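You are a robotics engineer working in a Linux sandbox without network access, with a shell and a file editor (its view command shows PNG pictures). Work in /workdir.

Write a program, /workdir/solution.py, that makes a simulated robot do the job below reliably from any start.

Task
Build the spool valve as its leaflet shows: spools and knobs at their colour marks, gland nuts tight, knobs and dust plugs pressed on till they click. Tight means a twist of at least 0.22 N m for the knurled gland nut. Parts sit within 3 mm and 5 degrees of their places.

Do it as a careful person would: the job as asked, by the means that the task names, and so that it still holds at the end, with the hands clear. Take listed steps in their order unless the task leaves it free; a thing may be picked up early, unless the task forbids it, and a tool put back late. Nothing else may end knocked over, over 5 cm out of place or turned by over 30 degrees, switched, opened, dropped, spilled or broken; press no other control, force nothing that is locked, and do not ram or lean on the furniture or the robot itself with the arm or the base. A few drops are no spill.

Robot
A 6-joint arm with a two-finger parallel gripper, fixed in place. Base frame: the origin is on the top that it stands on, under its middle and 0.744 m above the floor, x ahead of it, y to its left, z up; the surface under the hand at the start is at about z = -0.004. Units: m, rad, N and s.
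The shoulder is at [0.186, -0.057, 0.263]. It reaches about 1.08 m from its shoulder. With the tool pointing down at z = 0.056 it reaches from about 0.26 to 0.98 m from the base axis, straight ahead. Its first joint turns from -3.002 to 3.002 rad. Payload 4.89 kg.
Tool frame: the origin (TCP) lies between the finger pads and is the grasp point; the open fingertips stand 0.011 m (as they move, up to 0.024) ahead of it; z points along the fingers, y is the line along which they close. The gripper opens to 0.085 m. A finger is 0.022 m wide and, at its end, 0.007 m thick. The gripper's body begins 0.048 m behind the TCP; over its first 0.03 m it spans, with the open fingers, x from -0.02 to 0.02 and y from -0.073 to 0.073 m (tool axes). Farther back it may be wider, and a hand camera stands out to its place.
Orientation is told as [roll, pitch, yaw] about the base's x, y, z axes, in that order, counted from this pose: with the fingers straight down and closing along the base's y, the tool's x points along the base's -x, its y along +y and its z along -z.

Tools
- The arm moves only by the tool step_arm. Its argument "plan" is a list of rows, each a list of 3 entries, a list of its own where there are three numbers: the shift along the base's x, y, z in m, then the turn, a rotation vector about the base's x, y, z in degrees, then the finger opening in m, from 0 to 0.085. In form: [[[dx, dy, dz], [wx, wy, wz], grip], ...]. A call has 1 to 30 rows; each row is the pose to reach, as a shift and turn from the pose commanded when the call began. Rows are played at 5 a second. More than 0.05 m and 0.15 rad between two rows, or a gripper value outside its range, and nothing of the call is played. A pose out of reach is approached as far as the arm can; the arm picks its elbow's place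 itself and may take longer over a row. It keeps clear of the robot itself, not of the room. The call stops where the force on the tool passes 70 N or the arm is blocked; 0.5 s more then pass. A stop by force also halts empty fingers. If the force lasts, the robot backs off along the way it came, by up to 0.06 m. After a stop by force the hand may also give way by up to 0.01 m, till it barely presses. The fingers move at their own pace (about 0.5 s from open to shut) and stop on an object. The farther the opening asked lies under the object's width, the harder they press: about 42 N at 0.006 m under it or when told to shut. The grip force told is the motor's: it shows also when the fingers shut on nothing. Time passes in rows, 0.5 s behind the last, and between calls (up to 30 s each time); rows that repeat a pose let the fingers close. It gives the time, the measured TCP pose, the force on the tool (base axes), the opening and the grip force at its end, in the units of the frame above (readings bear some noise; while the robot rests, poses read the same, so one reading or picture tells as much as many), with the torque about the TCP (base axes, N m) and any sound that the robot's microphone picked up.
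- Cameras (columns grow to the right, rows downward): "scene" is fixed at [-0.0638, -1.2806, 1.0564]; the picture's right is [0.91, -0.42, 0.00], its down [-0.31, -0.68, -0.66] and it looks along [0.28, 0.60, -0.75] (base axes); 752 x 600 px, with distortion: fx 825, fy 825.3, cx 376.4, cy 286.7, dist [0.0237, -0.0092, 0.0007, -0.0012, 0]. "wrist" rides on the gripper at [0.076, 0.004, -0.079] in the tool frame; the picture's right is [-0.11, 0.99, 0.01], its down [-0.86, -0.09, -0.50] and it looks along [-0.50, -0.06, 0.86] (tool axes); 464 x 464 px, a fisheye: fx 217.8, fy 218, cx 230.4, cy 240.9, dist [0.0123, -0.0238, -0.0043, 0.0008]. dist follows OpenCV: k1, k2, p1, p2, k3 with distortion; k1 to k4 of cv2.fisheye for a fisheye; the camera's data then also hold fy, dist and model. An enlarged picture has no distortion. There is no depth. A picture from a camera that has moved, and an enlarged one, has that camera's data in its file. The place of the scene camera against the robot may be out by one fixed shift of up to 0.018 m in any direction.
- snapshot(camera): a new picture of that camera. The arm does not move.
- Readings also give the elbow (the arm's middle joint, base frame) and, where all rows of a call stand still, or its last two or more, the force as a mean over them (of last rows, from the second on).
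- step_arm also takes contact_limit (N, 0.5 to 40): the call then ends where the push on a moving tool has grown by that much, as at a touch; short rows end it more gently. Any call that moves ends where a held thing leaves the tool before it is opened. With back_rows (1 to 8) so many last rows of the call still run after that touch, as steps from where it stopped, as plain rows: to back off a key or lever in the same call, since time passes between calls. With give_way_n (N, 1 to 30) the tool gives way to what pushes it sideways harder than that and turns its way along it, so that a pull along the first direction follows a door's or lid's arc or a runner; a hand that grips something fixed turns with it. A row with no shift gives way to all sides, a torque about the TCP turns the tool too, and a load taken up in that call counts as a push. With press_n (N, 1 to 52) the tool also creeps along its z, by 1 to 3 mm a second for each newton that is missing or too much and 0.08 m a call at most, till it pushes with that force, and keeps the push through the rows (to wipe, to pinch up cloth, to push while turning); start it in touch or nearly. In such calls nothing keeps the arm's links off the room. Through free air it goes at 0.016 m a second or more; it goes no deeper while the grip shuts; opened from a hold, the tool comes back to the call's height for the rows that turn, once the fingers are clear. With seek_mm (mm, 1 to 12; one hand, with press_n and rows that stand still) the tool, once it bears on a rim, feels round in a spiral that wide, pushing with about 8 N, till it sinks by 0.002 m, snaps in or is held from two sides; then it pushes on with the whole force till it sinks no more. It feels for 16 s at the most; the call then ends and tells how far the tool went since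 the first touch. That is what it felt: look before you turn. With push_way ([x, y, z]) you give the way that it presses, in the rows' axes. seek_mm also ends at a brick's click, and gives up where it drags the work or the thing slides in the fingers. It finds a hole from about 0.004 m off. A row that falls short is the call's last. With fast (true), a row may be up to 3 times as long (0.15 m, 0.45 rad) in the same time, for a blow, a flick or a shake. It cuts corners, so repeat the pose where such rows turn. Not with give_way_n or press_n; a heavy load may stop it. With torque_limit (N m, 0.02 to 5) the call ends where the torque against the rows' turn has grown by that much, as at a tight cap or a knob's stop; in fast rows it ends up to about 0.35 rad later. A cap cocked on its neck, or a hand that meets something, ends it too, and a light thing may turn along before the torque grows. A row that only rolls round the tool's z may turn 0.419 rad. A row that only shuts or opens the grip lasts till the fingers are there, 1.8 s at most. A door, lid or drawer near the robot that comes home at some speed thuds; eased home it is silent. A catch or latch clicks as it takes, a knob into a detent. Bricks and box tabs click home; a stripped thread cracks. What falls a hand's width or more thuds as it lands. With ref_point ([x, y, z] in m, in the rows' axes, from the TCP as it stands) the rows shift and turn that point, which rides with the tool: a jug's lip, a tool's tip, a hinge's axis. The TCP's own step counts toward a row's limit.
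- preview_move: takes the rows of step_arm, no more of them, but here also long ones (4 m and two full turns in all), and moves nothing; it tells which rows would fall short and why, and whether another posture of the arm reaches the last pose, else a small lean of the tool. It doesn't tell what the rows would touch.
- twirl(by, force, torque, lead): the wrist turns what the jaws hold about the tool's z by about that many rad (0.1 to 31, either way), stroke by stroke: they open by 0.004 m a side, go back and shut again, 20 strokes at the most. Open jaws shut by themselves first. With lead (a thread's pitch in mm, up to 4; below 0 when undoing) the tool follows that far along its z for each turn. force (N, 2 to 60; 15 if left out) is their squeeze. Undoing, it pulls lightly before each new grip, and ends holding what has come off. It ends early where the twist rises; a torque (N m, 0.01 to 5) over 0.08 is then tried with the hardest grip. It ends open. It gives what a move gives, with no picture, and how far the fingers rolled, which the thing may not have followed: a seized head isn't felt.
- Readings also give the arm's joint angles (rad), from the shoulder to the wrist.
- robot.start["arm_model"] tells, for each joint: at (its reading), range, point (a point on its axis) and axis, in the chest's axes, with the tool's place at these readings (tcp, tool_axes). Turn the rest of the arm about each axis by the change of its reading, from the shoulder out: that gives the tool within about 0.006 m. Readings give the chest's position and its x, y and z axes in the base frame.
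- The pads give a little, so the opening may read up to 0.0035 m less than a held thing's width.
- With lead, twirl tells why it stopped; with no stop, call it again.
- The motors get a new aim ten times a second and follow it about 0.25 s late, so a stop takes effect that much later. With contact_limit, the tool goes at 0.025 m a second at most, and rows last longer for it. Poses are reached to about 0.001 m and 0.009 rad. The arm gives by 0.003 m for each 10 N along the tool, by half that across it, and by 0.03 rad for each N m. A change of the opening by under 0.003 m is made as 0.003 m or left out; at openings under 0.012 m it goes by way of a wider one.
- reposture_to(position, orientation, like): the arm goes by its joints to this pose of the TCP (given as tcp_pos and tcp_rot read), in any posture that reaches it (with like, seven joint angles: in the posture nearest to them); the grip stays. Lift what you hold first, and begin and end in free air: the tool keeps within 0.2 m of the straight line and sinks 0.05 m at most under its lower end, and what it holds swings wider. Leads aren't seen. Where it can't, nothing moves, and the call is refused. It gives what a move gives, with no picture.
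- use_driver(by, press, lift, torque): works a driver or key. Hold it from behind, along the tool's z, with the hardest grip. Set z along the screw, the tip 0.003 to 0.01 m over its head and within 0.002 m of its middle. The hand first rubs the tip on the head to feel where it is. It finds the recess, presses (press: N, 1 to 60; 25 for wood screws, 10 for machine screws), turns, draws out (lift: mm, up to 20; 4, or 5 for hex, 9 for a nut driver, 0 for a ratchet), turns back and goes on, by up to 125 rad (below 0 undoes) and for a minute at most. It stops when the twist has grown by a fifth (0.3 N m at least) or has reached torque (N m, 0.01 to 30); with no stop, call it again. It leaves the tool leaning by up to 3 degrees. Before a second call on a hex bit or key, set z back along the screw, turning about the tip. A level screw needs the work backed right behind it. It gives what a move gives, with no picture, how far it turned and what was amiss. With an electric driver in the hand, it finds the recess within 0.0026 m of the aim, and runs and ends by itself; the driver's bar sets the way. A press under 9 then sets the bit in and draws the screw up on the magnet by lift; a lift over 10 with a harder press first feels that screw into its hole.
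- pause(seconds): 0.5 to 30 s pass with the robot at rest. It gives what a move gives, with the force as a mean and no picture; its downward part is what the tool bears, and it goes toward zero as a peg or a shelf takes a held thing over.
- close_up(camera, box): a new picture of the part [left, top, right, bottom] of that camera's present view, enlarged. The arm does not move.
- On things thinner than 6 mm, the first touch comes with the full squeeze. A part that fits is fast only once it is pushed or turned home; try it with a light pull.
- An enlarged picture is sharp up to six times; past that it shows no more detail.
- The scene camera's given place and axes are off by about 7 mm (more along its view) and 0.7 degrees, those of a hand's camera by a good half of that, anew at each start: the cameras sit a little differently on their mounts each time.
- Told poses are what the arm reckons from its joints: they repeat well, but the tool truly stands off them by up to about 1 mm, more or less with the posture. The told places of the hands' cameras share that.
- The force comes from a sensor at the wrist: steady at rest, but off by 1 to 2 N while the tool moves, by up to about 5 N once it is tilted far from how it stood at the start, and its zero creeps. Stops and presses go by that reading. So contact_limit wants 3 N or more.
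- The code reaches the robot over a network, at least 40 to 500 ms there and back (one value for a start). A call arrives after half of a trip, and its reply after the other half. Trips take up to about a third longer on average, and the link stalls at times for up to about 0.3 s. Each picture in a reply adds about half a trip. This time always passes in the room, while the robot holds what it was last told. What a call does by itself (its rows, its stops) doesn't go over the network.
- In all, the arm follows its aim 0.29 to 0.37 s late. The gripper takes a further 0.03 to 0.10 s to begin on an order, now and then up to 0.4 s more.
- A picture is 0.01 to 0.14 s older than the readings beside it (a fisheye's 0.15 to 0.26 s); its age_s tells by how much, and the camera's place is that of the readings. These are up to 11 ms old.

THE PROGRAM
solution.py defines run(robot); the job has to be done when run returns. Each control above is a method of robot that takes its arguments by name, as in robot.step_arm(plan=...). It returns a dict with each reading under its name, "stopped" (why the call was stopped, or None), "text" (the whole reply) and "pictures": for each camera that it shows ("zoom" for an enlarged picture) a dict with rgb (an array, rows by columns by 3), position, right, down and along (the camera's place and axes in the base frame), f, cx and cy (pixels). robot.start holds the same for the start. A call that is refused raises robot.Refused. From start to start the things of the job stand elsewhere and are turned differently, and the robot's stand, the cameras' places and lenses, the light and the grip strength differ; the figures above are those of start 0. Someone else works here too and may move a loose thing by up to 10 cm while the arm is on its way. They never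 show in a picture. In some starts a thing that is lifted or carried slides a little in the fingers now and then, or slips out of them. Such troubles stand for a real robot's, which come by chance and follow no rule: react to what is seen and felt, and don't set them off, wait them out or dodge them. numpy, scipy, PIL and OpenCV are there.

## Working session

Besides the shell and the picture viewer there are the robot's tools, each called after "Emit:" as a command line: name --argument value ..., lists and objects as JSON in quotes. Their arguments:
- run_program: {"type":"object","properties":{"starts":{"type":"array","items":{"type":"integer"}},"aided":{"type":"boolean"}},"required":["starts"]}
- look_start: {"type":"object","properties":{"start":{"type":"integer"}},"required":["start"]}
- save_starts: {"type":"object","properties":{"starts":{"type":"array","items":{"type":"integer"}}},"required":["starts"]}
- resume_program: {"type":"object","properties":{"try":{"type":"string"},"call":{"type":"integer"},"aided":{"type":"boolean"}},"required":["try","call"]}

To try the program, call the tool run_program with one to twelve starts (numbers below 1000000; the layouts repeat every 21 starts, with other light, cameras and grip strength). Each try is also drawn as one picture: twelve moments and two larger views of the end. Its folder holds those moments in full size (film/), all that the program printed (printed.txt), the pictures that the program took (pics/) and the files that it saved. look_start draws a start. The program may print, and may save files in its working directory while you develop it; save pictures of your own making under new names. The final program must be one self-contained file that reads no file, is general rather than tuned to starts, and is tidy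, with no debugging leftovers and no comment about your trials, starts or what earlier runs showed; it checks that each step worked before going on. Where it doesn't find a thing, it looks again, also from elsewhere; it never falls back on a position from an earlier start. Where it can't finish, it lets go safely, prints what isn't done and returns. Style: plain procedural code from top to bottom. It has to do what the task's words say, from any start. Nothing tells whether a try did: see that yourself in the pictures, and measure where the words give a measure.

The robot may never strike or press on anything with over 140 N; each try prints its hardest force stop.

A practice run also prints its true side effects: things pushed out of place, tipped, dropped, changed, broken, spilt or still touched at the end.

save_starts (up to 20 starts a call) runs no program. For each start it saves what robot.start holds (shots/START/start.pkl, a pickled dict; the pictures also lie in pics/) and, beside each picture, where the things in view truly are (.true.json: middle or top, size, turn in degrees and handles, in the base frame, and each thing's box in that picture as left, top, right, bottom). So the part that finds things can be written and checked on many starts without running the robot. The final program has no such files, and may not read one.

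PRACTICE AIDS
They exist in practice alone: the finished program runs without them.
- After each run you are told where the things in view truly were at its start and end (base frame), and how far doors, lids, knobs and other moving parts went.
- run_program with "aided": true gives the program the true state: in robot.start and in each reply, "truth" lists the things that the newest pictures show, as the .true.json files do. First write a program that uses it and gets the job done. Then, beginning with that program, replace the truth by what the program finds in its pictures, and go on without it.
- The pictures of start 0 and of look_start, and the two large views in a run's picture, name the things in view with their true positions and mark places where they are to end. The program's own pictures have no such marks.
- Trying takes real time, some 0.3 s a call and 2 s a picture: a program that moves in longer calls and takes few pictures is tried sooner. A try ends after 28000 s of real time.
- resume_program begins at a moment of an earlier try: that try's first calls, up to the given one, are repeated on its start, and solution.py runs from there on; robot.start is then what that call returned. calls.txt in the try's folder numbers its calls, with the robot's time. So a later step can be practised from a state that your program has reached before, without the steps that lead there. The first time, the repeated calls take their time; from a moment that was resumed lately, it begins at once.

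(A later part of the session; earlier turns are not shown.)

View /workdir/v/a.png

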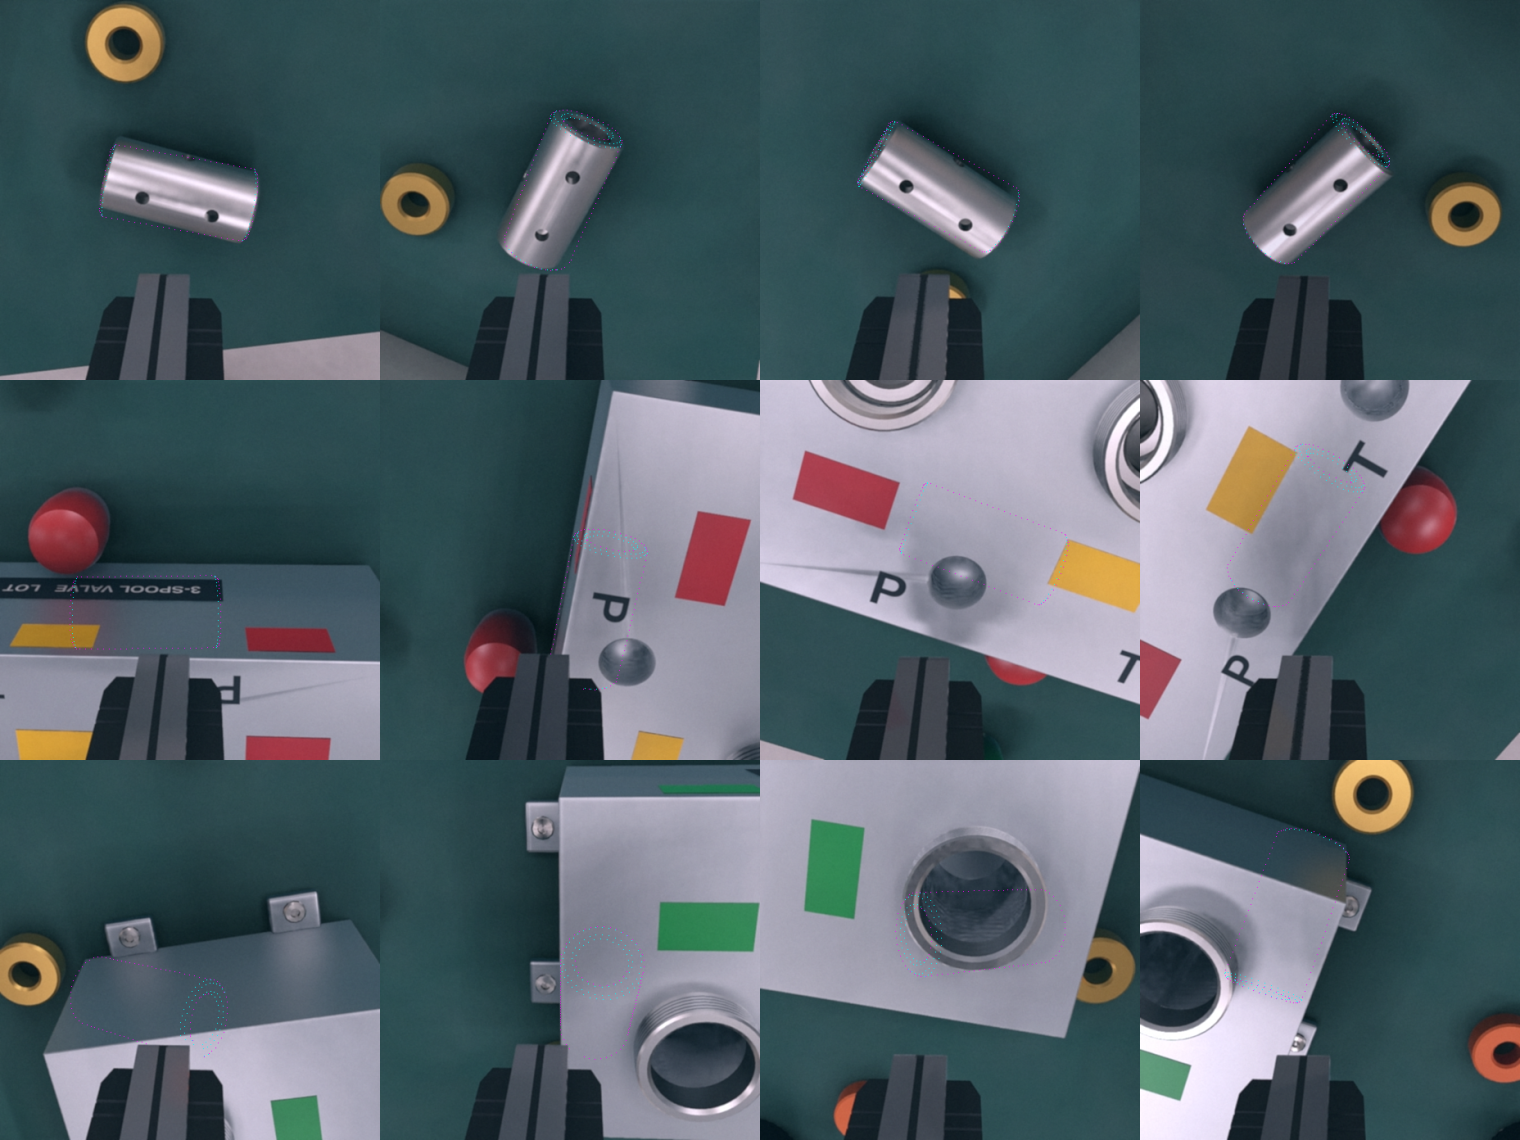

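```bash
cd /workdir && wc -l src/*.py && cat src/10_head.py src/20_geom.py src/30_arm.py
```

```text
   89 src/10_head.py
  249 src/20_geom.py
  198 src/30_arm.py
   76 src/40_look.py
  140 src/50_body.py
  356 src/60_find.py
  280 src/70_pick.py
  216 src/80_fit.py
   45 src/90_run.py
 1649 total
"""Builds the three-spool valve in the leaflet's order.

Sleeves, spools, guide bushes, seal rings, gland nuts, knobs, dust plugs.
Lengths are in metres unless a table says millimetres. A pose is a pair of
a position and a matrix whose columns are the axes, both in the base frame.
"""
import functools
import itertools

import cv2
import numpy as np
from scipy.ndimage import distance_transform_edt, gaussian_filter1d, maximum_filter
from scipy.optimize import least_squares
from scipy.spatial import Delaunay, cKDTree
from scipy.spatial.transform import Rotation

UP = np.array([0.0, 0.0, 1.0])

# Half sections of the parts: (radius, height above the foot) in millimetres.
SECTIONS = {
    "sleeve": [(7.9, 1), (8.9, 0), (11.5, 0), (12.4, 0.9), (12.4, 48.6), (11.5, 49.5), (8.9, 49.5), (7.9, 48.5)],
    "spool": [(0, 0), (6.9, 0), (7.55, 0.65), (7.55, 45.8), (7, 46.4), (4.6, 46.4), (4.6, 73.7), (4.72, 73.7),
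              (4.72, 84.9), (4.62, 84.9), (4.62, 86.4), (3.8, 87.4), (3.8, 97.35), (2.9, 98.45), (0, 98.45)],
    "bush": [(5, 1), (6, 0), (11.5, 0), (12.4, 0.9), (12.4, 9.6), (11.5, 10.5), (6, 10.5), (5, 9.5)],
    "seal": [(5, 1), (6, 0), (11.6, 0), (12.45, 0.8), (12.45, 7.8), (11.6, 8.6), (6, 8.6), (5, 7.6)],
    "nut": [(5.3, 16.5), (16, 16.5), (16, 0), (19.2, 0), (19.8, 0.6), (19.8, 18.8), (18.65, 20), (6.25, 20),
            (5.3, 19)],
    "knob": [(0, 10), (4, 10), (4, 0), (9.6, 0), (11.05, 1.7), (12.55, 14.5), (11, 24.65), (5.5, 26.4), (0, 27)],
    "plug": [(0, 0), (5.5, 0), (6.3, 1), (6.3, 7.35), (9.42, 7.35), (9.42, 18.2), (8.6, 19.2), (0, 19.2)],
    "neck": [(12.8, 0), (15.7, 0), (15.7, 9.5), (12.8, 9.5)],
    "port": [(0, 0), (7.3, 0), (7.3, 0.05), (0, 0.05)],
    "bore": [(12.8, 0), (38, 0), (38, 51), (12.8, 51)],
}
ORDER = ("sleeve", "spool", "bush", "seal", "nut", "knob", "plug")
SYMMETRIC = ("sleeve", "bush", "seal")
PRESSED = ("knob", "plug")
SUNK = ("sleeve", "spool")
BAND_HEIGHT = 0.079

# How the parts look: hue and its leeway in degrees, least and most saturation; share of the outline that shows.
PAINTS = {"sleeve": (0, 180, 0.0, 0.28), "bush": (46, 17, 0.22, 0.72), "seal": (20, 9, 0.4, 1.0),
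          "nut": (0, 180, 0.0, 0.6), "plug": (215, 17, 0.5, 1.0),
          "red": (355, 28, 0.42, 1.0), "yellow": (53, 24, 0.52, 1.0), "green": (138, 30, 0.38, 1.0)}
USUAL_SCORE = {"sleeve": 0.56, "spool": 0.52, "bush": 0.72, "seal": 0.72, "nut": 0.68, "knob": 0.72, "plug": 0.62}

# Where a part is held, the best hold first, in millimetres: height over its foot, fingertips past that,
# and the heights between which its side can be gripped.
HOLDS = {"sleeve": [(42, 8, 1, 48), (25, 8, 1, 48)], "spool": [(79, 8.5, 47, 86), (63, 8.5, 47, 86), (30, 8.5, 1, 45)],
         "bush": [(6.5, 3.5, 1, 9.6)], "seal": [(5.5, 3, 1, 7.8)], "nut": [(13, 7, 1, 19)],
         "knob": [(14.5, 8.5, 10, 19)], "plug": [(14, 5, 7.5, 18)]}

# Heights of a part's foot over the mouth of its neck or port, in millimetres:
# where it may first touch, where it is surely in, and where it is home.
DEPTHS = {"sleeve": (0, -8, -60.5), "spool": (0, -22, -60.5), "bush": (38, 20, -11), "seal": (38, 20, -0.5),
          "nut": (38, 1, -8.4), "knob": (38, 35.5, 28), "plug": (0, -1.2, -7.2)}
NUT_PITCH = 1.5
NUT_TORQUE = 0.32

# The spools' rack at scale 1.
RACK_HEIGHT = 0.0275
RACK_FLOOR = 0.0058

# The valve body at scale 1, from the middle colour mark: along the row, towards the necks, up.
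MARK_PITCH = 0.065
MARK_SIZE = (0.0225, 0.012)
NECK_BACK = 0.034
NECK_RISE = 0.0095
BODY_HEIGHT = 0.0592
PORTS = [(-0.0325, -0.0138, 0.0), (0.0325, -0.0138, 0.0)]
HUES = {"red": 355, "yellow": 45, "green": 130}

# The arm: TCP to the wrist's middle, wrist link, sideways offset, usable span, usable roll.
TOOL_LENGTH = 0.242
WRIST_LINK = 0.1
WRIST_OFFSET = 0.134
ARM_SPAN = (0.155, 0.803)
ROLL_RANGE = 2.85
SAFE_HEIGHT = 0.16
BASE_BLOCK = (0.15, 0.215, 0.07)
TOOL_DOWN = np.diag([-1.0, 1.0, -1.0])

# Where the marks are viewed from to calibrate the wrist camera: swing, shift to the side, height.
CALIBRATION_VIEWS = [(0, 0, 0.2), (2.3, 0, 0.2), (2.3, 0, 0.08), (1.15, 0, 0.08), (0, 0.09, 0.12), (0, 0, 0.08),
                     (0, -0.09, 0.12), (-1.15, 0, 0.08), (-2.3, 0, 0.08), (-2.3, 0, 0.17), (-0.4, 0.1, 0.16),
                     (-0.4, -0.1, 0.16)]


class Trouble(Exception):
    """A step could not be done."""


# ---------------------------------------------------------------- geometry

def unit(vectors):
    vectors = np.asarray(vectors, float)
    return vectors / np.maximum(np.linalg.norm(vectors, axis=-1, keepdims=True), 1e-12)


def turn(vector):
    return Rotation.from_rotvec(vector).as_matrix()


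def turn_between(old, new):
    return Rotation.from_matrix(new @ old.T).as_rotvec()


def level(angle):
    return np.array([np.cos(angle), np.sin(angle), 0.0])


def bearing(vector):
    return float(np.arctan2(vector[1], vector[0]))


def wrapped(angle):
    return (angle + np.pi) % (2 * np.pi) - np.pi


def apart(a, b):
    """Distance between two points as seen from above."""
    return float(np.hypot(a[0] - b[0], a[1] - b[1]))


def at_height(point, z):
    return np.array([point[0], point[1], z])


def axes_round(axis):
    """Right-handed axes whose third one is the given one."""
    first = unit(np.cross(UP if abs(axis[2]) < 0.9 else [0.0, 1.0, 0.0], axis))
    return np.stack([first, np.cross(axis, first), axis], 1)


def new_part(kind, scale, middle, axis=UP, colour=None):
    radius, length = np.max(SECTIONS[kind], 0) * scale / 1000
    return {"kind": kind, "colour": colour, "scale": scale, "radius": radius, "length": length,
            "middle": np.array(middle, float), "axis": np.array(axis, float)}


def foot_of(part):
    return part["middle"] - part["axis"] * part["length"] / 2


def top_of(part):
    return part["middle"] + part["axis"] * part["length"] / 2


def lies(part):
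    return bool(abs(part["axis"][2]) < 0.985)


def section_of(part):
    """The half section in metres, with heights counted from the middle."""
    return np.array(SECTIONS[part["kind"]]) * part["scale"] / 1000 - [0, part["length"] / 2]


def radius_at(part, height):
    """The outer radius at a height over the foot."""
    section = section_of(part) + [0, part["length"] / 2]
    return max(max(a[0], b[0]) for a, b in zip(section, np.roll(section, -1, 0)) if a[1] <= height <= b[1])


def depth_under(part):
    """How far the lowest point lies under the middle."""
    rise = part["axis"][2]
    return float(np.max(section_of(part) @ [np.sqrt(max(0.0, 1 - rise ** 2)), -rise]))


@functools.lru_cache(None)
def section_mask(kind):
    mask = np.zeros((1100, 400), np.uint8)
    cv2.fillPoly(mask, [np.round(np.array(SECTIONS[kind]) * 10 + [0, 20]).astype(np.int32)], 1)
    return cv2.erode(mask, np.ones((3, 3), np.uint8)) > 0


def inside(thing, points):
    """Which points lie in a part, or in a box given by middle, axes and half sizes."""
    offset = points - thing["middle"]
    if "half" in thing:
        return (np.abs(offset @ thing["axes"]) < thing["half"]).all(-1)
    along = offset @ thing["axis"]
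    out = np.sqrt(np.maximum((offset ** 2).sum(-1) - along ** 2, 0))
    rows = np.clip((along + thing["length"] / 2) * 1e4 / thing["scale"] + 20.5, 0, 1099).astype(int)
    columns = np.clip(out * 1e4 / thing["scale"] + 0.5, 0, 399).astype(int)
    return section_mask(thing["kind"])[rows, columns]


def in_sight(points, eye, things):
    rays = points[:, None] + np.geomspace(0.0006, 0.12, 40)[:, None] * unit(eye - points)[:, None]
    seen = np.ones(len(points), bool)
    for thing in things:
        seen &= ~inside(thing, rays).any(1)
    return seen


def outline(part, eye, spacing, screens=()):
    """Points, directions and weights of the edges of a part that are seen from eye."""
    section, axes = section_of(part), axes_round(part["axis"])
    local = (eye - part["middle"]) @ axes
    sides = np.roll(section, -1, 0) - section
    normals = unit(sides[:, ::-1] * [1, -1])
    pieces = []
    for k, (r, z) in enumerate(section):
        before, after = normals[k - 1], normals[k]
        angles = np.linspace(0, 2 * np.pi, int(2 * np.pi * r / spacing), endpoint=False)
        c, s = np.cos(angles), np.sin(angles)
        to_eye = np.stack([local[0] * c + local[1] * s - r, 0 * c + local[2] - z], 1)
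        first, second = to_eye @ before > 0, to_eye @ after > 0
        convex = before[0] * after[1] > before[1] * after[0]
        weight = 1.0 * (convex & (first != second)) + 0.3 * (first & second & (before @ after < 0.85))
        pieces.append(np.stack([r * c, r * s, 0 * c + z, -s, c, 0 * c, weight], 1))
        lever = after[0] * np.hypot(local[0], local[1])
        grazing = after[0] * r - after[1] * (local[2] - z)
        count = int(np.hypot(*sides[k]) / spacing + 0.5)
        if lever > abs(grazing) and count:
            line = section[k] + np.outer((np.arange(count) + 0.5) / count, sides[k])
            for sign in (-1, 1):
                spread = np.stack([level(bearing(local) + sign * np.arccos(grazing / lever)), UP])
                pieces.append(np.c_[line @ spread, np.tile(unit(sides[k]) @ spread, (count, 1)), np.ones(count)])
    edges = np.concatenate(pieces)
    edges = edges[edges[:, 6] > 0]
    points = part["middle"] + edges[:, :3] @ axes.T
    seen = in_sight(points, eye, [part, *screens])
    return points[seen], edges[seen, 3:6] @ axes.T, edges[seen, 6]


# ---------------------------------------------------------------- pictures

def as_view(picture, error=np.zeros(6)):
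    """A picture as a pinhole view, with the camera's mounting error taken out."""
    left, _, right = np.linalg.svd(np.stack([picture["right"], picture["down"], picture["along"]], 1))
    axes = left @ right
    return {"rgb": picture["rgb"], "f": picture["f"], "centre": np.array([picture["cx"], picture["cy"]]),
            "eye": picture["position"] + axes @ error[:3], "axes": axes @ turn(error[3:])}


def project(view, points):
    local = (points - view["eye"]) @ view["axes"]
    return view["centre"] + view["f"] * local[..., :2] / np.maximum(local[..., 2:], 1e-3)


def rays_of(view, pixels):
    flat = (np.asarray(pixels, float) - view["centre"]) / view["f"]
    return flat @ view["axes"][:, :2].T + view["axes"][:, 2]


def on_plane(view, pixels, z):
    rays = rays_of(view, pixels)
    return view["eye"] + rays * (z - view["eye"][2]) / np.minimum(rays[..., 2:], -1e-3)


def fisheye_pixels(lens, rays):
    """Where rays, given in the camera's axes, fall in the wrist picture."""
    out = np.maximum(np.hypot(rays[..., 0], rays[..., 1]), 1e-9)
    angle = np.arctan2(out, rays[..., 2])
    bent = angle * np.polyval([*lens["dist"][::-1], 1], angle ** 2) / out
    return rays[..., :2] * bent[..., None] * [lens["f"], lens["fy"]] + [lens["cx"], lens["cy"]]


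def sample(image, pixels):
    grid = np.asarray(pixels, np.float32).reshape(len(pixels), -1, 2)
    values = cv2.remap(image, grid, None, cv2.INTER_LINEAR, borderMode=cv2.BORDER_REPLICATE)
    return values.reshape(np.shape(pixels)[:-1] + image.shape[2:])


def prepare(view):
    """Adds the shades, the usable area and the field of edge directions to a view."""
    rgb = view["rgb"].astype(np.float32)
    view["shades"] = cv2.GaussianBlur(rgb, (0, 0), 0.8)
    dimmed = np.log(view["shades"] + 25)
    usable = view.get("usable", np.ones(rgb.shape[:2], np.uint8))
    view["usable"] = cv2.erode(usable, np.ones((7, 7), np.uint8), borderType=cv2.BORDER_CONSTANT, borderValue=0)
    gx, gy = (cv2.Sobel(dimmed, -1, *order, scale=0.125) for order in ((1, 0), (0, 1)))
    field = np.dstack([(gx * gx - gy * gy).sum(2), 2 * (gx * gy).sum(2)])
    power = np.linalg.norm(field, axis=2)
    view["grain"] = max(float(np.sqrt(np.median(power[view["usable"] > 0]))), 0.004)
    view["edges"] = field * (view["usable"] / (power + (4 * view["grain"]) ** 2))[..., None]
    return view


def drawn(view, part, spacing, screens):
    """A part's outline in a view: points, pixels, normals in the picture, weights."""
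    points, directions, weights = outline(part, view["eye"], spacing, [*screens, *view.get("screens", ())])
    pixels = project(view, points)
    along = unit(project(view, points + 1e-4 * directions) - pixels)
    return points, pixels, along[:, ::-1] * [1, -1], weights


def match(view, part, shifts, screens=(), spacing=0.003):
    """For each shift of a part: the outline length that lies on edges, and the length in view."""
    points, _, normals, weights = drawn(view, part, spacing, screens)
    if not len(points):
        return np.zeros(len(shifts)), np.zeros(len(shifts))
    lens = view["axes"] @ [[view["f"], 0, 0], [0, view["f"], 0], [*view["centre"], 1]]
    x, y, z = map(np.add.outer, np.float32(shifts @ lens).T, np.float32((points - view["eye"]) @ lens).T)
    pixels = cv2.merge([x / np.maximum(z, 1e-3), y / np.maximum(z, 1e-3)])
    doubled = np.stack([normals[:, 0] ** 2 - normals[:, 1] ** 2, 2 * normals[:, 0] * normals[:, 1]], 1)
    found = sample(view["edges"], pixels).reshape(len(shifts), -1) @ np.float32(doubled * weights[:, None]).ravel()
    return found * spacing, sample(view["usable"], pixels) @ weights * spacing


def nearest_edges(view, pixels, normals, reach):
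    """How far along each normal the likeliest edge lies, in pixels, and how clear it is (0 to 1)."""
    steps = np.arange(-2 * reach - 1.5, 2 * reach + 1.6, 0.25)
    lines = sample(view["shades"], pixels[:, None] + steps[:, None] * normals[:, None])
    slope = 4 * np.linalg.norm(gaussian_filter1d(lines, 2, axis=1, order=1), axis=2)
    peaks = slope * (slope == maximum_filter(slope, (1, 5))) / (lines.mean(2) + 25)
    clear = peaks ** 2 / (peaks ** 2 + (4 * view["grain"]) ** 2)
    best = (clear * peaks ** 0.3 * np.exp(-0.5 * (steps / reach) ** 2)).argmax(1)
    return steps[best], clear[np.arange(len(best)), best] * sample(view["usable"], pixels)


def refine(views, part, slides, turns=(), screens=()):
    """Slides and turns a part till its outline lies on the edges; "fit" tells how much of it does."""
    motions = np.array([[*way, 0, 0, 0] for way in slides] + [[0, 0, 0, *(30 * way)] for way in turns], float)
    part = dict(part, fit=0.0)
    for tolerance in (0.001, 0.0007, 0.0005, 0.0004, 0.0003, 0.0003):
        rows, misses, trust, hits, total = [], [], [], 0.0, 0.0
        for view in views:
            points, pixels, normals, weights = drawn(view, part, 0.0008, screens)
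            if not len(points):
                continue
            size = view["f"] / ((part["middle"] - view["eye"]) @ view["axes"][:, 2])
            reach = float(np.clip(tolerance * size, 1.0, 8.0))
            miss, clear = nearest_edges(view, pixels, normals, reach)
            moves = motions[:, None, :3] + np.cross(motions[:, None, 3:], points - part["middle"])
            rows.append(((project(view, points + 1e-5 * moves) - pixels) * normals).sum(2).T / 1e-5)
            misses.append(miss)
            trust.append(weights * clear / (1 + (miss / reach) ** 2) ** 2)
            hits += weights @ ((clear > 0.3) & (np.abs(miss) <= 1.5 * reach))
            total += weights @ sample(view["usable"], pixels)
        if total < 15:
            return dict(part, fit=0.0)
        rows, misses, trust = np.concatenate(rows), np.concatenate(misses), np.concatenate(trust)
        normal = rows.T * trust @ rows + 1e6 * np.eye(len(motions))
        step = np.linalg.solve(normal, rows.T * trust @ misses) @ motions
        part.update(middle=part["middle"] + step[:3], axis=turn(step[3:]) @ part["axis"], fit=hits / total)
    return part


# ---------------------------------------------------------------- the arm

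def tool_axes(heading, tilt=0.0):
    """Tool axes with the camera towards heading; a positive tilt raises the camera's side."""
    return turn(UP * (heading + np.pi)) @ TOOL_DOWN @ turn([0, tilt, 0])


def tool_pose(job):
    axes = Rotation.from_euler("xyz", job["now"]["tcp_rot"]).as_matrix() @ TOOL_DOWN
    return np.array(job["now"]["tcp_pos"]), axes


def tip_reach(gap):
    """How far the fingertips stand ahead of the TCP at an opening."""
    return np.sqrt(0.0575 ** 2 - (gap / 2 - 0.0057) ** 2) - 0.0332


def posture(job, pose):
    """The wrist's roll and the middles of the wrist's three housings, and whether the arm reaches the pose."""
    position, axes = pose
    wrist = position - TOOL_LENGTH * axes[:, 2]
    out = max(apart(wrist, job["shoulder"]), WRIST_OFFSET)
    sideways = level(bearing(wrist - job["shoulder"]) + np.arccos(WRIST_OFFSET / out))
    link = unit(np.cross(axes[:, 2], sideways))
    housings = np.array([wrist, wrist - WRIST_LINK * link, wrist - WRIST_LINK * link - WRIST_OFFSET * sideways])
    roll = np.arctan2(link @ axes[:, 1], -link @ axes[:, 0])
    span = np.linalg.norm(housings[2] - job["shoulder"])
    reached = ARM_SPAN[0] < span < ARM_SPAN[1] and out > 0.225 and abs(sideways @ axes[:, 2]) < 0.85
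    return roll, housings, reached and abs(roll) < ROLL_RANGE


def reaches(job, pose):
    """Whether a pose is within reach, and not near one that the arm has fallen short of."""
    _, housings, reached = posture(job, pose)
    return reached and all(np.linalg.norm(housings[2] - housing) > 0.05 for housing in job["unreached"])


def take_reply(job, reply):
    job["now"] = reply
    job["heard"] += [line for line in reply["text"].splitlines() if line.startswith("heard")]
    return reply


def play(job, poses, grip=None, **options):
    """Runs the tool through the poses; tells why it stopped early or fell short, or None."""
    job["grip"] = job["grip"] if grip is None else float(np.clip(grip, 0, 0.085))
    size, short = 30 if options else 20, False
    for first in range(0, len(poses), size):
        chunk = (line(job, job["aim"], poses[first])[:-1] * short + poses[first:first + size])[:30]
        position, axes = job["aim"]
        plan = [[(p - position).tolist(), np.degrees(turn_between(axes, a)).tolist(), job["grip"]] for p, a in chunk]
        reply = take_reply(job, job["robot"].step_arm(plan=plan, **options))
        # Rows count from the commanded pose, which is not told: it is tracked, and drawn to the readings.
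        (position, axes), (now, now_axes) = poses[:first + size][-1], tool_pose(job)
        short = bool(np.linalg.norm(now - position) > 0.002 or np.linalg.norm(turn_between(axes, now_axes)) > 0.02)
        if reply["stopped"] or short:
            job["aim"] = (now, now_axes)
        else:
            job["aim"] = (position + 0.3 * (now - position), turn(0.3 * turn_between(axes, now_axes)) @ axes)
        if reply["stopped"]:
            return reply["stopped"]
    if short and "out of reach" in job["now"]["text"]:
        job["unreached"].append(posture(job, poses[-1])[1][2])
        return "out of reach"
    return None


def line(job, start, end, step=0.04):
    """Poses from start to end, round the robot's own foot; the wrist rolls the way that its range allows."""
    leans = [Rotation.align_vectors(axes[:, 2], -UP)[0].as_rotvec() for _, axes in (start, end)]
    first, last = (bearing(turn(-lean) @ axes[:, 0]) for lean, (_, axes) in zip(leans, (start, end)))
    swing = wrapped(bearing(end[0] - job["shoulder"]) - bearing(start[0] - job["shoulder"]))
    rough = swing + posture(job, start)[0] - posture(job, end)[0]
    spin = rough + wrapped(last - first - rough)
    angle = abs(spin) + np.linalg.norm(leans[1] - leans[0])
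    count = int(max(1, np.ceil(np.linalg.norm(end[0] - start[0]) / step), np.ceil(angle / 0.13)))
    least, poses = min(apart(start[0], job["shoulder"]), apart(end[0], job["shoulder"]), 0.27), []
    for k in np.arange(1, count + 1) / count:
        position = start[0] + (end[0] - start[0]) * k
        position += level(bearing(position - job["shoulder"])) * max(0.0, least - apart(position, job["shoulder"]))
        poses.append((position, turn(leans[0] + (leans[1] - leans[0]) * k) @ tool_axes(first + spin * k)))
    return poses


def move(job, position, axes=None, step=0.03, rest=0, grip=None):
    end = (position, job["aim"][1] if axes is None else axes)
    return play(job, line(job, job["aim"], end, step) + [end] * rest, grip)


def set_grip(job, opening):
    play(job, [job["aim"]] * 3, opening)


def feel_down(job, z, limit=6.0, step=0.003):
    """Lowers the TCP to z, but stops at a touch; tells whether there was one."""
    end = (at_height(job["aim"][0], z), job["aim"][1])
    return bool(play(job, line(job, job["aim"], end, step), contact_limit=limit))


def rise(job, by, grip=None):
    move(job, job["aim"][0] + UP * by, step=0.015, grip=grip)


# ---------------------------------------------------------------- keeping clear

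def new_box(middle, axes, half):
    return {"middle": np.array(middle, float), "axes": axes, "half": np.array(half, float)}


def skin(thing):
    """Points on the surface of a part or a box."""
    if "half" in thing:
        grid = np.stack(np.meshgrid(*(np.linspace(-1, 1, int(h / 0.003) + 2) for h in thing["half"])), -1)
        return thing["middle"] + (grid[np.abs(grid).max(-1) > 0.999] * thing["half"]) @ thing["axes"].T
    heights = np.linspace(0.001, 0.999, int(thing["length"] / 0.006) + 2) * thing["length"]
    ring = np.array([level(angle) for angle in np.linspace(0, 2 * np.pi, 20, endpoint=False)])
    points = np.concatenate([radius_at(thing, z) * ring + z * UP for z in heights])
    return foot_of(thing) + points @ axes_round(thing["axis"]).T


def surroundings(job, but=None, clutter=True):
    """Points on all that is known to stand on the bench."""
    things = [thing for thing in job["loose"] + job["fitted"] + job["boxes"] + job["rack"] if thing is not but]
    return np.concatenate([job["own"], job["leaflet"], *map(skin, things)] + [job["clutter"]] * clutter)


def hand_boxes(gap):
    """One half of the hand as boxes in tool axes: their lower and upper corners."""
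    tip, pad = tip_reach(gap), gap / 2
    return np.array([
        [(-0.011, pad, tip - 0.038), (0.011, pad + 0.008, tip)],
        [(-0.008, pad, tip - 0.04), (0.008, pad + 0.015, tip - 0.016)],
        [(-0.02, pad, tip - 0.05), (0.02, pad + 0.02, tip - 0.036)],
        [(-0.014, pad, tip - 0.06), (0.014, pad + 0.034, tip - 0.041)],
        [(-0.02, pad, tip - 0.078), (0.02, pad / 2 + 0.053, tip - 0.058)],
        [(-0.02, 0, -0.095), (0.02, pad / 4 + 0.064, -0.048)],
        [(-0.065, 0, -0.13), (0.0, 0.022, -0.077)],
        [(0.0, 0, -0.125), (0.08, 0.012, -0.088)],
        [(0.062, 0, -0.115), (0.106, 0.024, -0.07)]])


def hand_at(pose, gap, margin):
    """Both halves of the hand as boxes at a pose, from the fingertips back."""
    position, axes = pose
    return [new_box(position + axes @ ((low + high) / 2 * [1, side, 1]), axes, (high - low) / 2 + margin)
            for low, high in hand_boxes(gap) for side in (-1, 1)]


def clearance(job, pose, gap, points):
    """The least room that the hand and the wrist have at a pose."""
    position, axes = pose
    local = (points - position) @ axes
    local[:, 1] = np.abs(local[:, 1])
    local = local[(local[:, 0] ** 2 + local[:, 1] ** 2 < 0.15 ** 2) & (local[:, 2] < 0.08)]
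    boxes, housings = hand_boxes(gap), posture(job, pose)[1]
    rooms = [0.05, housings[:, 2].min() - 0.07 - job["table"]]
    for low, high in boxes[2:]:
        corners = np.array(list(itertools.product((low[0], high[0]), (-high[1], high[1]), (low[2], high[2]))))
        rooms.append(position[2] + (corners @ axes[2]).min() - job["table"])
    if len(local):
        beyond = np.maximum(boxes[:, None, 0] - local, local - boxes[:, None, 1])
        rooms.append((np.linalg.norm(np.maximum(beyond, 0), axis=2) + np.minimum(beyond.max(2), 0)).min())
        rooms.append(np.maximum(np.hypot(local[:, 0], local[:, 1]) - 0.043, local[:, 2] + 0.072).min())
    high = points[points[:, 2] > housings[:, 2].min() - 0.12]
    if len(high):
        rooms.append(np.linalg.norm(high - housings[:, None], axis=2).min() - 0.075)
    return float(min(rooms))


def raised(job, pose, gap, points, room=0.015):
    """A pose lifted till the hand has room."""
    position, axes = pose
    while position[2] < job["table"] + 0.4 and clearance(job, (position, axes), gap, points) < room:
        position = position + 0.005 * UP
    return position, axes


def travel(job, position, axes, grip=None, rest=2):
    """Goes up, over all that is in the way, and down to a pose; a part is carried low if all others are known."""
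    points, start = surroundings(job), job["aim"]
    gap = max(job["now"]["finger_gap"], grip or 0)
    held = job["held"]
    hang = max(0.025, np.linalg.norm(held["middle"]) + held["length"] / 2 + 0.005) if held else 0.025
    sweep = hang if min(-start[1][2, 2], -axes[2, 2]) < 0.95 else 0.02
    height = max(min(start[0][2], position[2]), job["table"] + 0.065 + hang)
    if apart(start[0], position) > 0.03 and (len(missing(job)) > 1 or not held):
        height = max(height, job["table"] + SAFE_HEIGHT)
    for pose in line(job, start, (position, axes), 0.02)[::2] + [(position, axes)]:
        under = points[np.linalg.norm(points[:, :2] - pose[0][:2], axis=1) < 0.02 + sweep, 2]
        height = max(height, under.max(initial=-1) + hang + 0.012)
        height = raised(job, (at_height(pose[0], height), pose[1]), gap, points)[0][2]
    corners = [start, (at_height(start[0], max(height, start[0][2])), start[1]),
               (at_height(position, max(height, position[2])), axes), (position, axes)]
    steps = (0.03, 0.03 if held else 0.04, 0.02)
    poses = [pose for a, b, step in zip(corners, corners[1:], steps) for pose in line(job, a, b, step)]
    return play(job, poses + [(position, axes)] * rest, grip)
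```

```bash
cd /workdir && cat src/40_look.py src/50_body.py
```

```text
# ---------------------------------------------------------------- looking

def camera_over(job, point, heading):
    """The pose, within reach, that brings the wrist camera nearest to a point."""
    inward = unit(at_height(job["shoulder"] - point, 0))
    inward *= 1 if apart(point, job["shoulder"]) > 0.5 else -1
    for shift, swing in itertools.product(np.arange(0, 0.8, 0.02), (0, 0.4, -0.4)):
        axes = tool_axes(heading + swing)
        position = point + shift * inward - axes @ job["mount"][0]
        if reaches(job, (position, axes)):
            return position, axes
    raise Trouble("no pose to look from is within reach")


def close_picture(job, point, radius):
    """An enlarged wrist picture of what lies within radius of a point."""
    position, axes = tool_pose(job)
    ray = ((point - position) @ axes - job["mount"][0]) @ job["mount"][1]
    size = np.array(job["lens"]["rgb"].shape[1::-1])
    middle = np.clip(fisheye_pixels(job["lens"], ray), 0.1 * size, 0.9 * size)
    half = max(30, job["lens"]["f"] * np.arctan(radius / np.linalg.norm(ray)))
    box = np.r_[np.maximum(middle - half, 0), np.minimum(middle + half, size)]
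    return job["robot"].close_up(camera="wrist", box=[int(edge) for edge in box])["pictures"]["zoom"]


def close_view(job, point, radius):
    """The same as a view; it also holds the tool's pose and the fingers that may hide things."""
    picture = close_picture(job, point, radius)
    told, view = as_view(picture), prepare(as_view(picture, job["error"]))
    axes = told["axes"] @ job["mount"][1].T
    position = told["eye"] - axes @ job["mount"][0]
    view["tool"] = (position, axes)
    view["screens"] = hand_at(view["tool"], job["now"]["finger_gap"], 0.0005)[:6]
    return view


def straighten(job, picture, across, focal=260):
    """A fisheye picture redrawn as seen straight down, its rows along across; the hand is left out."""
    lens = as_view(picture, job["error"])
    down = unit(np.cross(-UP, across))
    view = {"picture": picture, "eye": lens["eye"], "f": focal, "centre": np.full(2, 1.4 * focal),
            "axes": np.stack([across, down, np.cross(across, down)], 1)}
    rays = rays_of(view, np.indices([int(2.8 * focal)] * 2).T) @ lens["axes"]
    pixels = fisheye_pixels(picture, rays)
    size = np.array(picture["rgb"].shape[1::-1])
    view["rgb"] = sample(picture["rgb"], pixels)
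    free = cv2.circle(np.zeros(size[::-1], np.uint8), size // 2, int(0.48 * size.min()), 1, -1)
    for box in hand_at((np.zeros(3), np.eye(3)), picture["gap"], 0.002)[:12]:
        rim = fisheye_pixels(picture, (skin(box) - job["mount"][0]) @ job["mount"][1] - job["error"][:3])
        cv2.fillConvexPoly(free, cv2.convexHull(np.int32(rim)), 0)
    view["usable"] = sample(free, pixels)
    return view


def wide_view(job):
    picture = job["robot"].snapshot(camera="wrist")["pictures"]["wrist"]
    return prepare(straighten(job, dict(picture, gap=job["now"]["finger_gap"]), level(0)))


def tint(rgb):
    """Hue in degrees and saturation of colours."""
    rgb = np.asarray(rgb, np.float32)
    hsv = cv2.cvtColor(rgb.reshape(1, -1, 3), cv2.COLOR_RGB2HSV).reshape(rgb.shape)
    return hsv[..., 0], hsv[..., 1]


def hue_gap(a, b):
    return np.abs((a - b + 180) % 360 - 180)


def name_colours(hues):
    """The three colour names in the order that suits three hues best, and the worst mismatch."""
    order = min(itertools.permutations(HUES), key=lambda names: sum(hue_gap(HUES[n], h) ** 2 for n, h in zip(names, hues)))
    return order, max(hue_gap(HUES[n], h) for n, h in zip(order, hues))


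# ---------------------------------------------------------------- the valve body

def colour_patches(view, z):
    """Coloured patches of a mark's size on a grey face at height z: middle, hue, the grey round them."""
    rgb = cv2.GaussianBlur(view["rgb"].astype(np.float32), (0, 0), 0.7)
    light = rgb.min(2)
    pale = (light > np.percentile(light, 60)) & (rgb.max(2) < 250)
    white = np.median(rgb[pale] / light[pale, None], 0) if pale.any() else np.ones(3)
    count, labels, stats, _ = cv2.connectedComponentsWithStats(np.uint8(tint(rgb / white)[1] > 0.3), connectivity=4)
    patches = []
    for k in 1 + np.flatnonzero(stats[1:, 4] > 20):
        x, y, w, h = stats[k, :4]
        if min(x, y) < 6 or x + w > rgb.shape[1] - 6 or y + h > rgb.shape[0] - 6:
            continue
        window = np.s_[y - 6:y + h + 6, x - 6:x + w + 6]
        mask, colours = labels[window] == k, rgb[window]
        points = on_plane(view, np.dstack(np.mgrid[window][::-1]), z)
        sides = np.sqrt(12 * np.abs(np.linalg.eigvalsh(np.cov(points[mask][:, :2].T))))[::-1] / MARK_SIZE
        if sides.min() < 0.7 or sides.max() > 1.45:
            continue
        beyond = distance_transform_edt(~mask)
        colour, grey = np.median(colours[mask], 0), np.median(colours[(beyond > 2) & (beyond < 5)], 0)
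        share = (colours - grey) @ (colour - grey) / max(np.sum((colour - grey) ** 2), 1)
        area = np.clip(2 * share - 0.5, 0, 1) * (beyond < 3) * ((points - view["eye"]) @ view["axes"][:, 2]) ** 3
        if area.sum() > 0:
            patches.append({"middle": np.tensordot(area, points, 2) / area.sum(),
                            "hue": float(tint(colour / (grey + 1))[0]), "grey": grey})
    return patches


def find_marks(view, z):
    """The body's three colour marks, from left to right with the necks behind them; or None."""
    best, found = 0.75, None
    for trio in itertools.permutations(colour_patches(view, z), 3):
        left, middle, right = (patch["middle"] for patch in trio)
        scale = apart(left, right) / (2 * MARK_PITCH)
        if not 0.8 < scale < 1.2 or apart(middle, (left + right) / 2) > 0.004:
            continue
        colours, mismatch = name_colours([patch["hue"] for patch in trio])
        row = np.linspace(left, right, 5) + np.cross(UP, unit(right - left)) * NECK_BACK * scale + UP * NECK_RISE
        spots = sample(view["rgb"], project(view, row[:, None] + [0.008 * level(angle) for angle in range(6)]))
        shade = np.median(spots[::2]) / (np.median(spots[1::2], (1, 2)).min() + 1)
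        if mismatch < 40 and shade < best:
            best, found = shade, [dict(patch, colour=colour) for patch, colour in zip(trio, colours)]
    return found


def find_body(job):
    """The colour marks as the wrist camera sees them from high above."""
    scene, top = as_view(job["robot"].start["pictures"]["scene"]), job["table"] + BODY_HEIGHT
    marks = find_marks(scene, top)
    centre = on_plane(scene, scene["centre"], top)
    places = ([marks[1]["middle"]] if marks else []) + [centre] + [centre + 0.2 * level(angle) for angle in range(6)]
    for place in places:
        heading = bearing(job["shoulder"] - place)
        travel(job, *camera_over(job, at_height(place, job["table"] + 0.4), heading), grip=0.085)
        marks = find_marks(as_view(close_picture(job, place, 0.16)), top) or find_marks(wide_view(job), top)
        if marks:
            return marks
        marks = find_marks(as_view(job["robot"].snapshot(camera="scene")["pictures"]["scene"]), top)
        if marks and len(places) < 11:
            places.insert(next(k for k, other in enumerate(places) if other is place) + 1, marks[1]["middle"])
    raise Trouble("the valve body was not found")


def fit_camera(sightings, marks):
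    """The wrist camera's mounting error and the marks' places that explain all sightings best."""
    def misses(x):
        seen = [project(as_view(picture, x[:6]), x[6:].reshape(3, 3)) - pixels for picture, pixels in sightings]
        return np.r_[np.ravel(seen), x[:3] * 40, x[3:6] * 20]

    x = np.r_[np.zeros(6), np.ravel(marks)]
    for loss in ("soft_l1", "cauchy"):
        x = least_squares(misses, x, loss=loss, f_scale=0.6, x_scale=1e-3).x
    return x[:6], x[6:].reshape(3, 3), float(np.percentile(np.abs(misses(x)), 75))


def on_body(job, along, back, up):
    return job["origin"] + job["axes"] @ [along, back, up] * job["scale"]


def measure_body(job):
    """Places the body and calibrates the wrist camera on its marks; a touch settles the height."""
    found = find_body(job)
    colours, marks = [mark["colour"] for mark in found], np.array([mark["middle"] for mark in found])
    sightings, greys, votes = [], [], 0
    home = bearing(job["shoulder"] - marks[1]) - 0.25
    for swing, aside, height in CALIBRATION_VIEWS:
        axes = tool_axes(home + swing)
        travel(job, marks[1] + axes @ [-0.03, aside, -height], axes, rest=4)
        picture = close_picture(job, marks[1], 0.095)
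        view = as_view(picture)
        found = find_marks(view, marks[1, 2])
        for way in (1, -1):
            if found and [mark["colour"] for mark in found[::way]] == colours:
                sightings.append((picture, project(view, np.array([mark["middle"] for mark in found[::way]]))))
                greys += [mark["grey"] / mark["grey"].mean() for mark in found]
                votes += way
    job["error"], marks, miss = fit_camera(sightings, marks)
    if len(sightings) < 7 or miss > 1.5:
        raise Trouble("the wrist camera could not be calibrated on the colour marks")
    if votes < 0:
        colours, marks = colours[::-1], marks[::-1]
    along = level(bearing(marks[2] - marks[0]))
    job["colours"] = colours
    job.update(origin=marks.mean(0), axes=np.stack([along, np.cross(UP, along), UP], 1), white=np.median(greys, 0),
               scale=apart(marks[0], marks[2]) / (2 * MARK_PITCH), front=bearing(along) - np.pi / 2)
    spot = on_body(job, 0, -0.01, 0) + UP * tip_reach(0)
    travel(job, spot + UP * 0.025, tool_axes(job["front"]), grip=0)
    if not feel_down(job, spot[2] - 0.02, 4, 0.0016):
        raise Trouble("the top of the body was not felt")
    excess = tool_pose(job)[0][2] - spot[2]
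    job["origin"] = job["origin"] + UP * excess
    job["error"][:3] -= job["mount"][1][2] * excess
    job["table"] = on_body(job, 0, 0, -BODY_HEIGHT)[2]
    job["boxes"] = [new_box(on_body(job, 0, 0.0167, -BODY_HEIGHT / 2), job["axes"],
                            np.array([0.1, 0.0475, BODY_HEIGHT / 2]) * job["scale"])]
    for end, back in itertools.product((-0.108, 0.108), (-0.0118, 0.0452)):
        job["boxes"].append(new_box(on_body(job, end, back, 0.002 - BODY_HEIGHT), job["axes"], [0.008, 0.009, 0.002]))


def measure_seats(job):
    """Finds the mouths of the three necks and the two ports from close by."""
    necks = [on_body(job, k * MARK_PITCH, NECK_BACK, NECK_RISE) for k in (-1, 0, 1)]
    mouths = [("neck", point) for point in necks] + [("port", on_body(job, *port)) for port in PORTS]
    axes, views = tool_axes(job["front"]), []
    for along, back in ((-0.033, 0.03), (-0.033, 0.09), (0.033, 0.09), (0.033, 0.03)):
        travel(job, on_body(job, along, back, 0.045), axes, grip=0.085, rest=4)
        views.append(close_view(job, on_body(job, along, 0.02, 0), 0.058))
    for kind, point in mouths:
        hole = new_part(kind, job["scale"], point)
        hole["middle"] = foot_of(hole)
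        seen = refine(views, refine(views, hole, np.eye(3)[:2]), np.eye(3))
        dbg("SEAT", kind, (seen["middle"] - hole["middle"]) @ job["axes"] * 1000, seen["fit"])
        if seen["fit"] > 0.5 and np.linalg.norm(seen["middle"] - hole["middle"]) < 0.003:
            hole = seen
        job[kind + "s"].append(hole)
    job["fitted"] += job["necks"]
```

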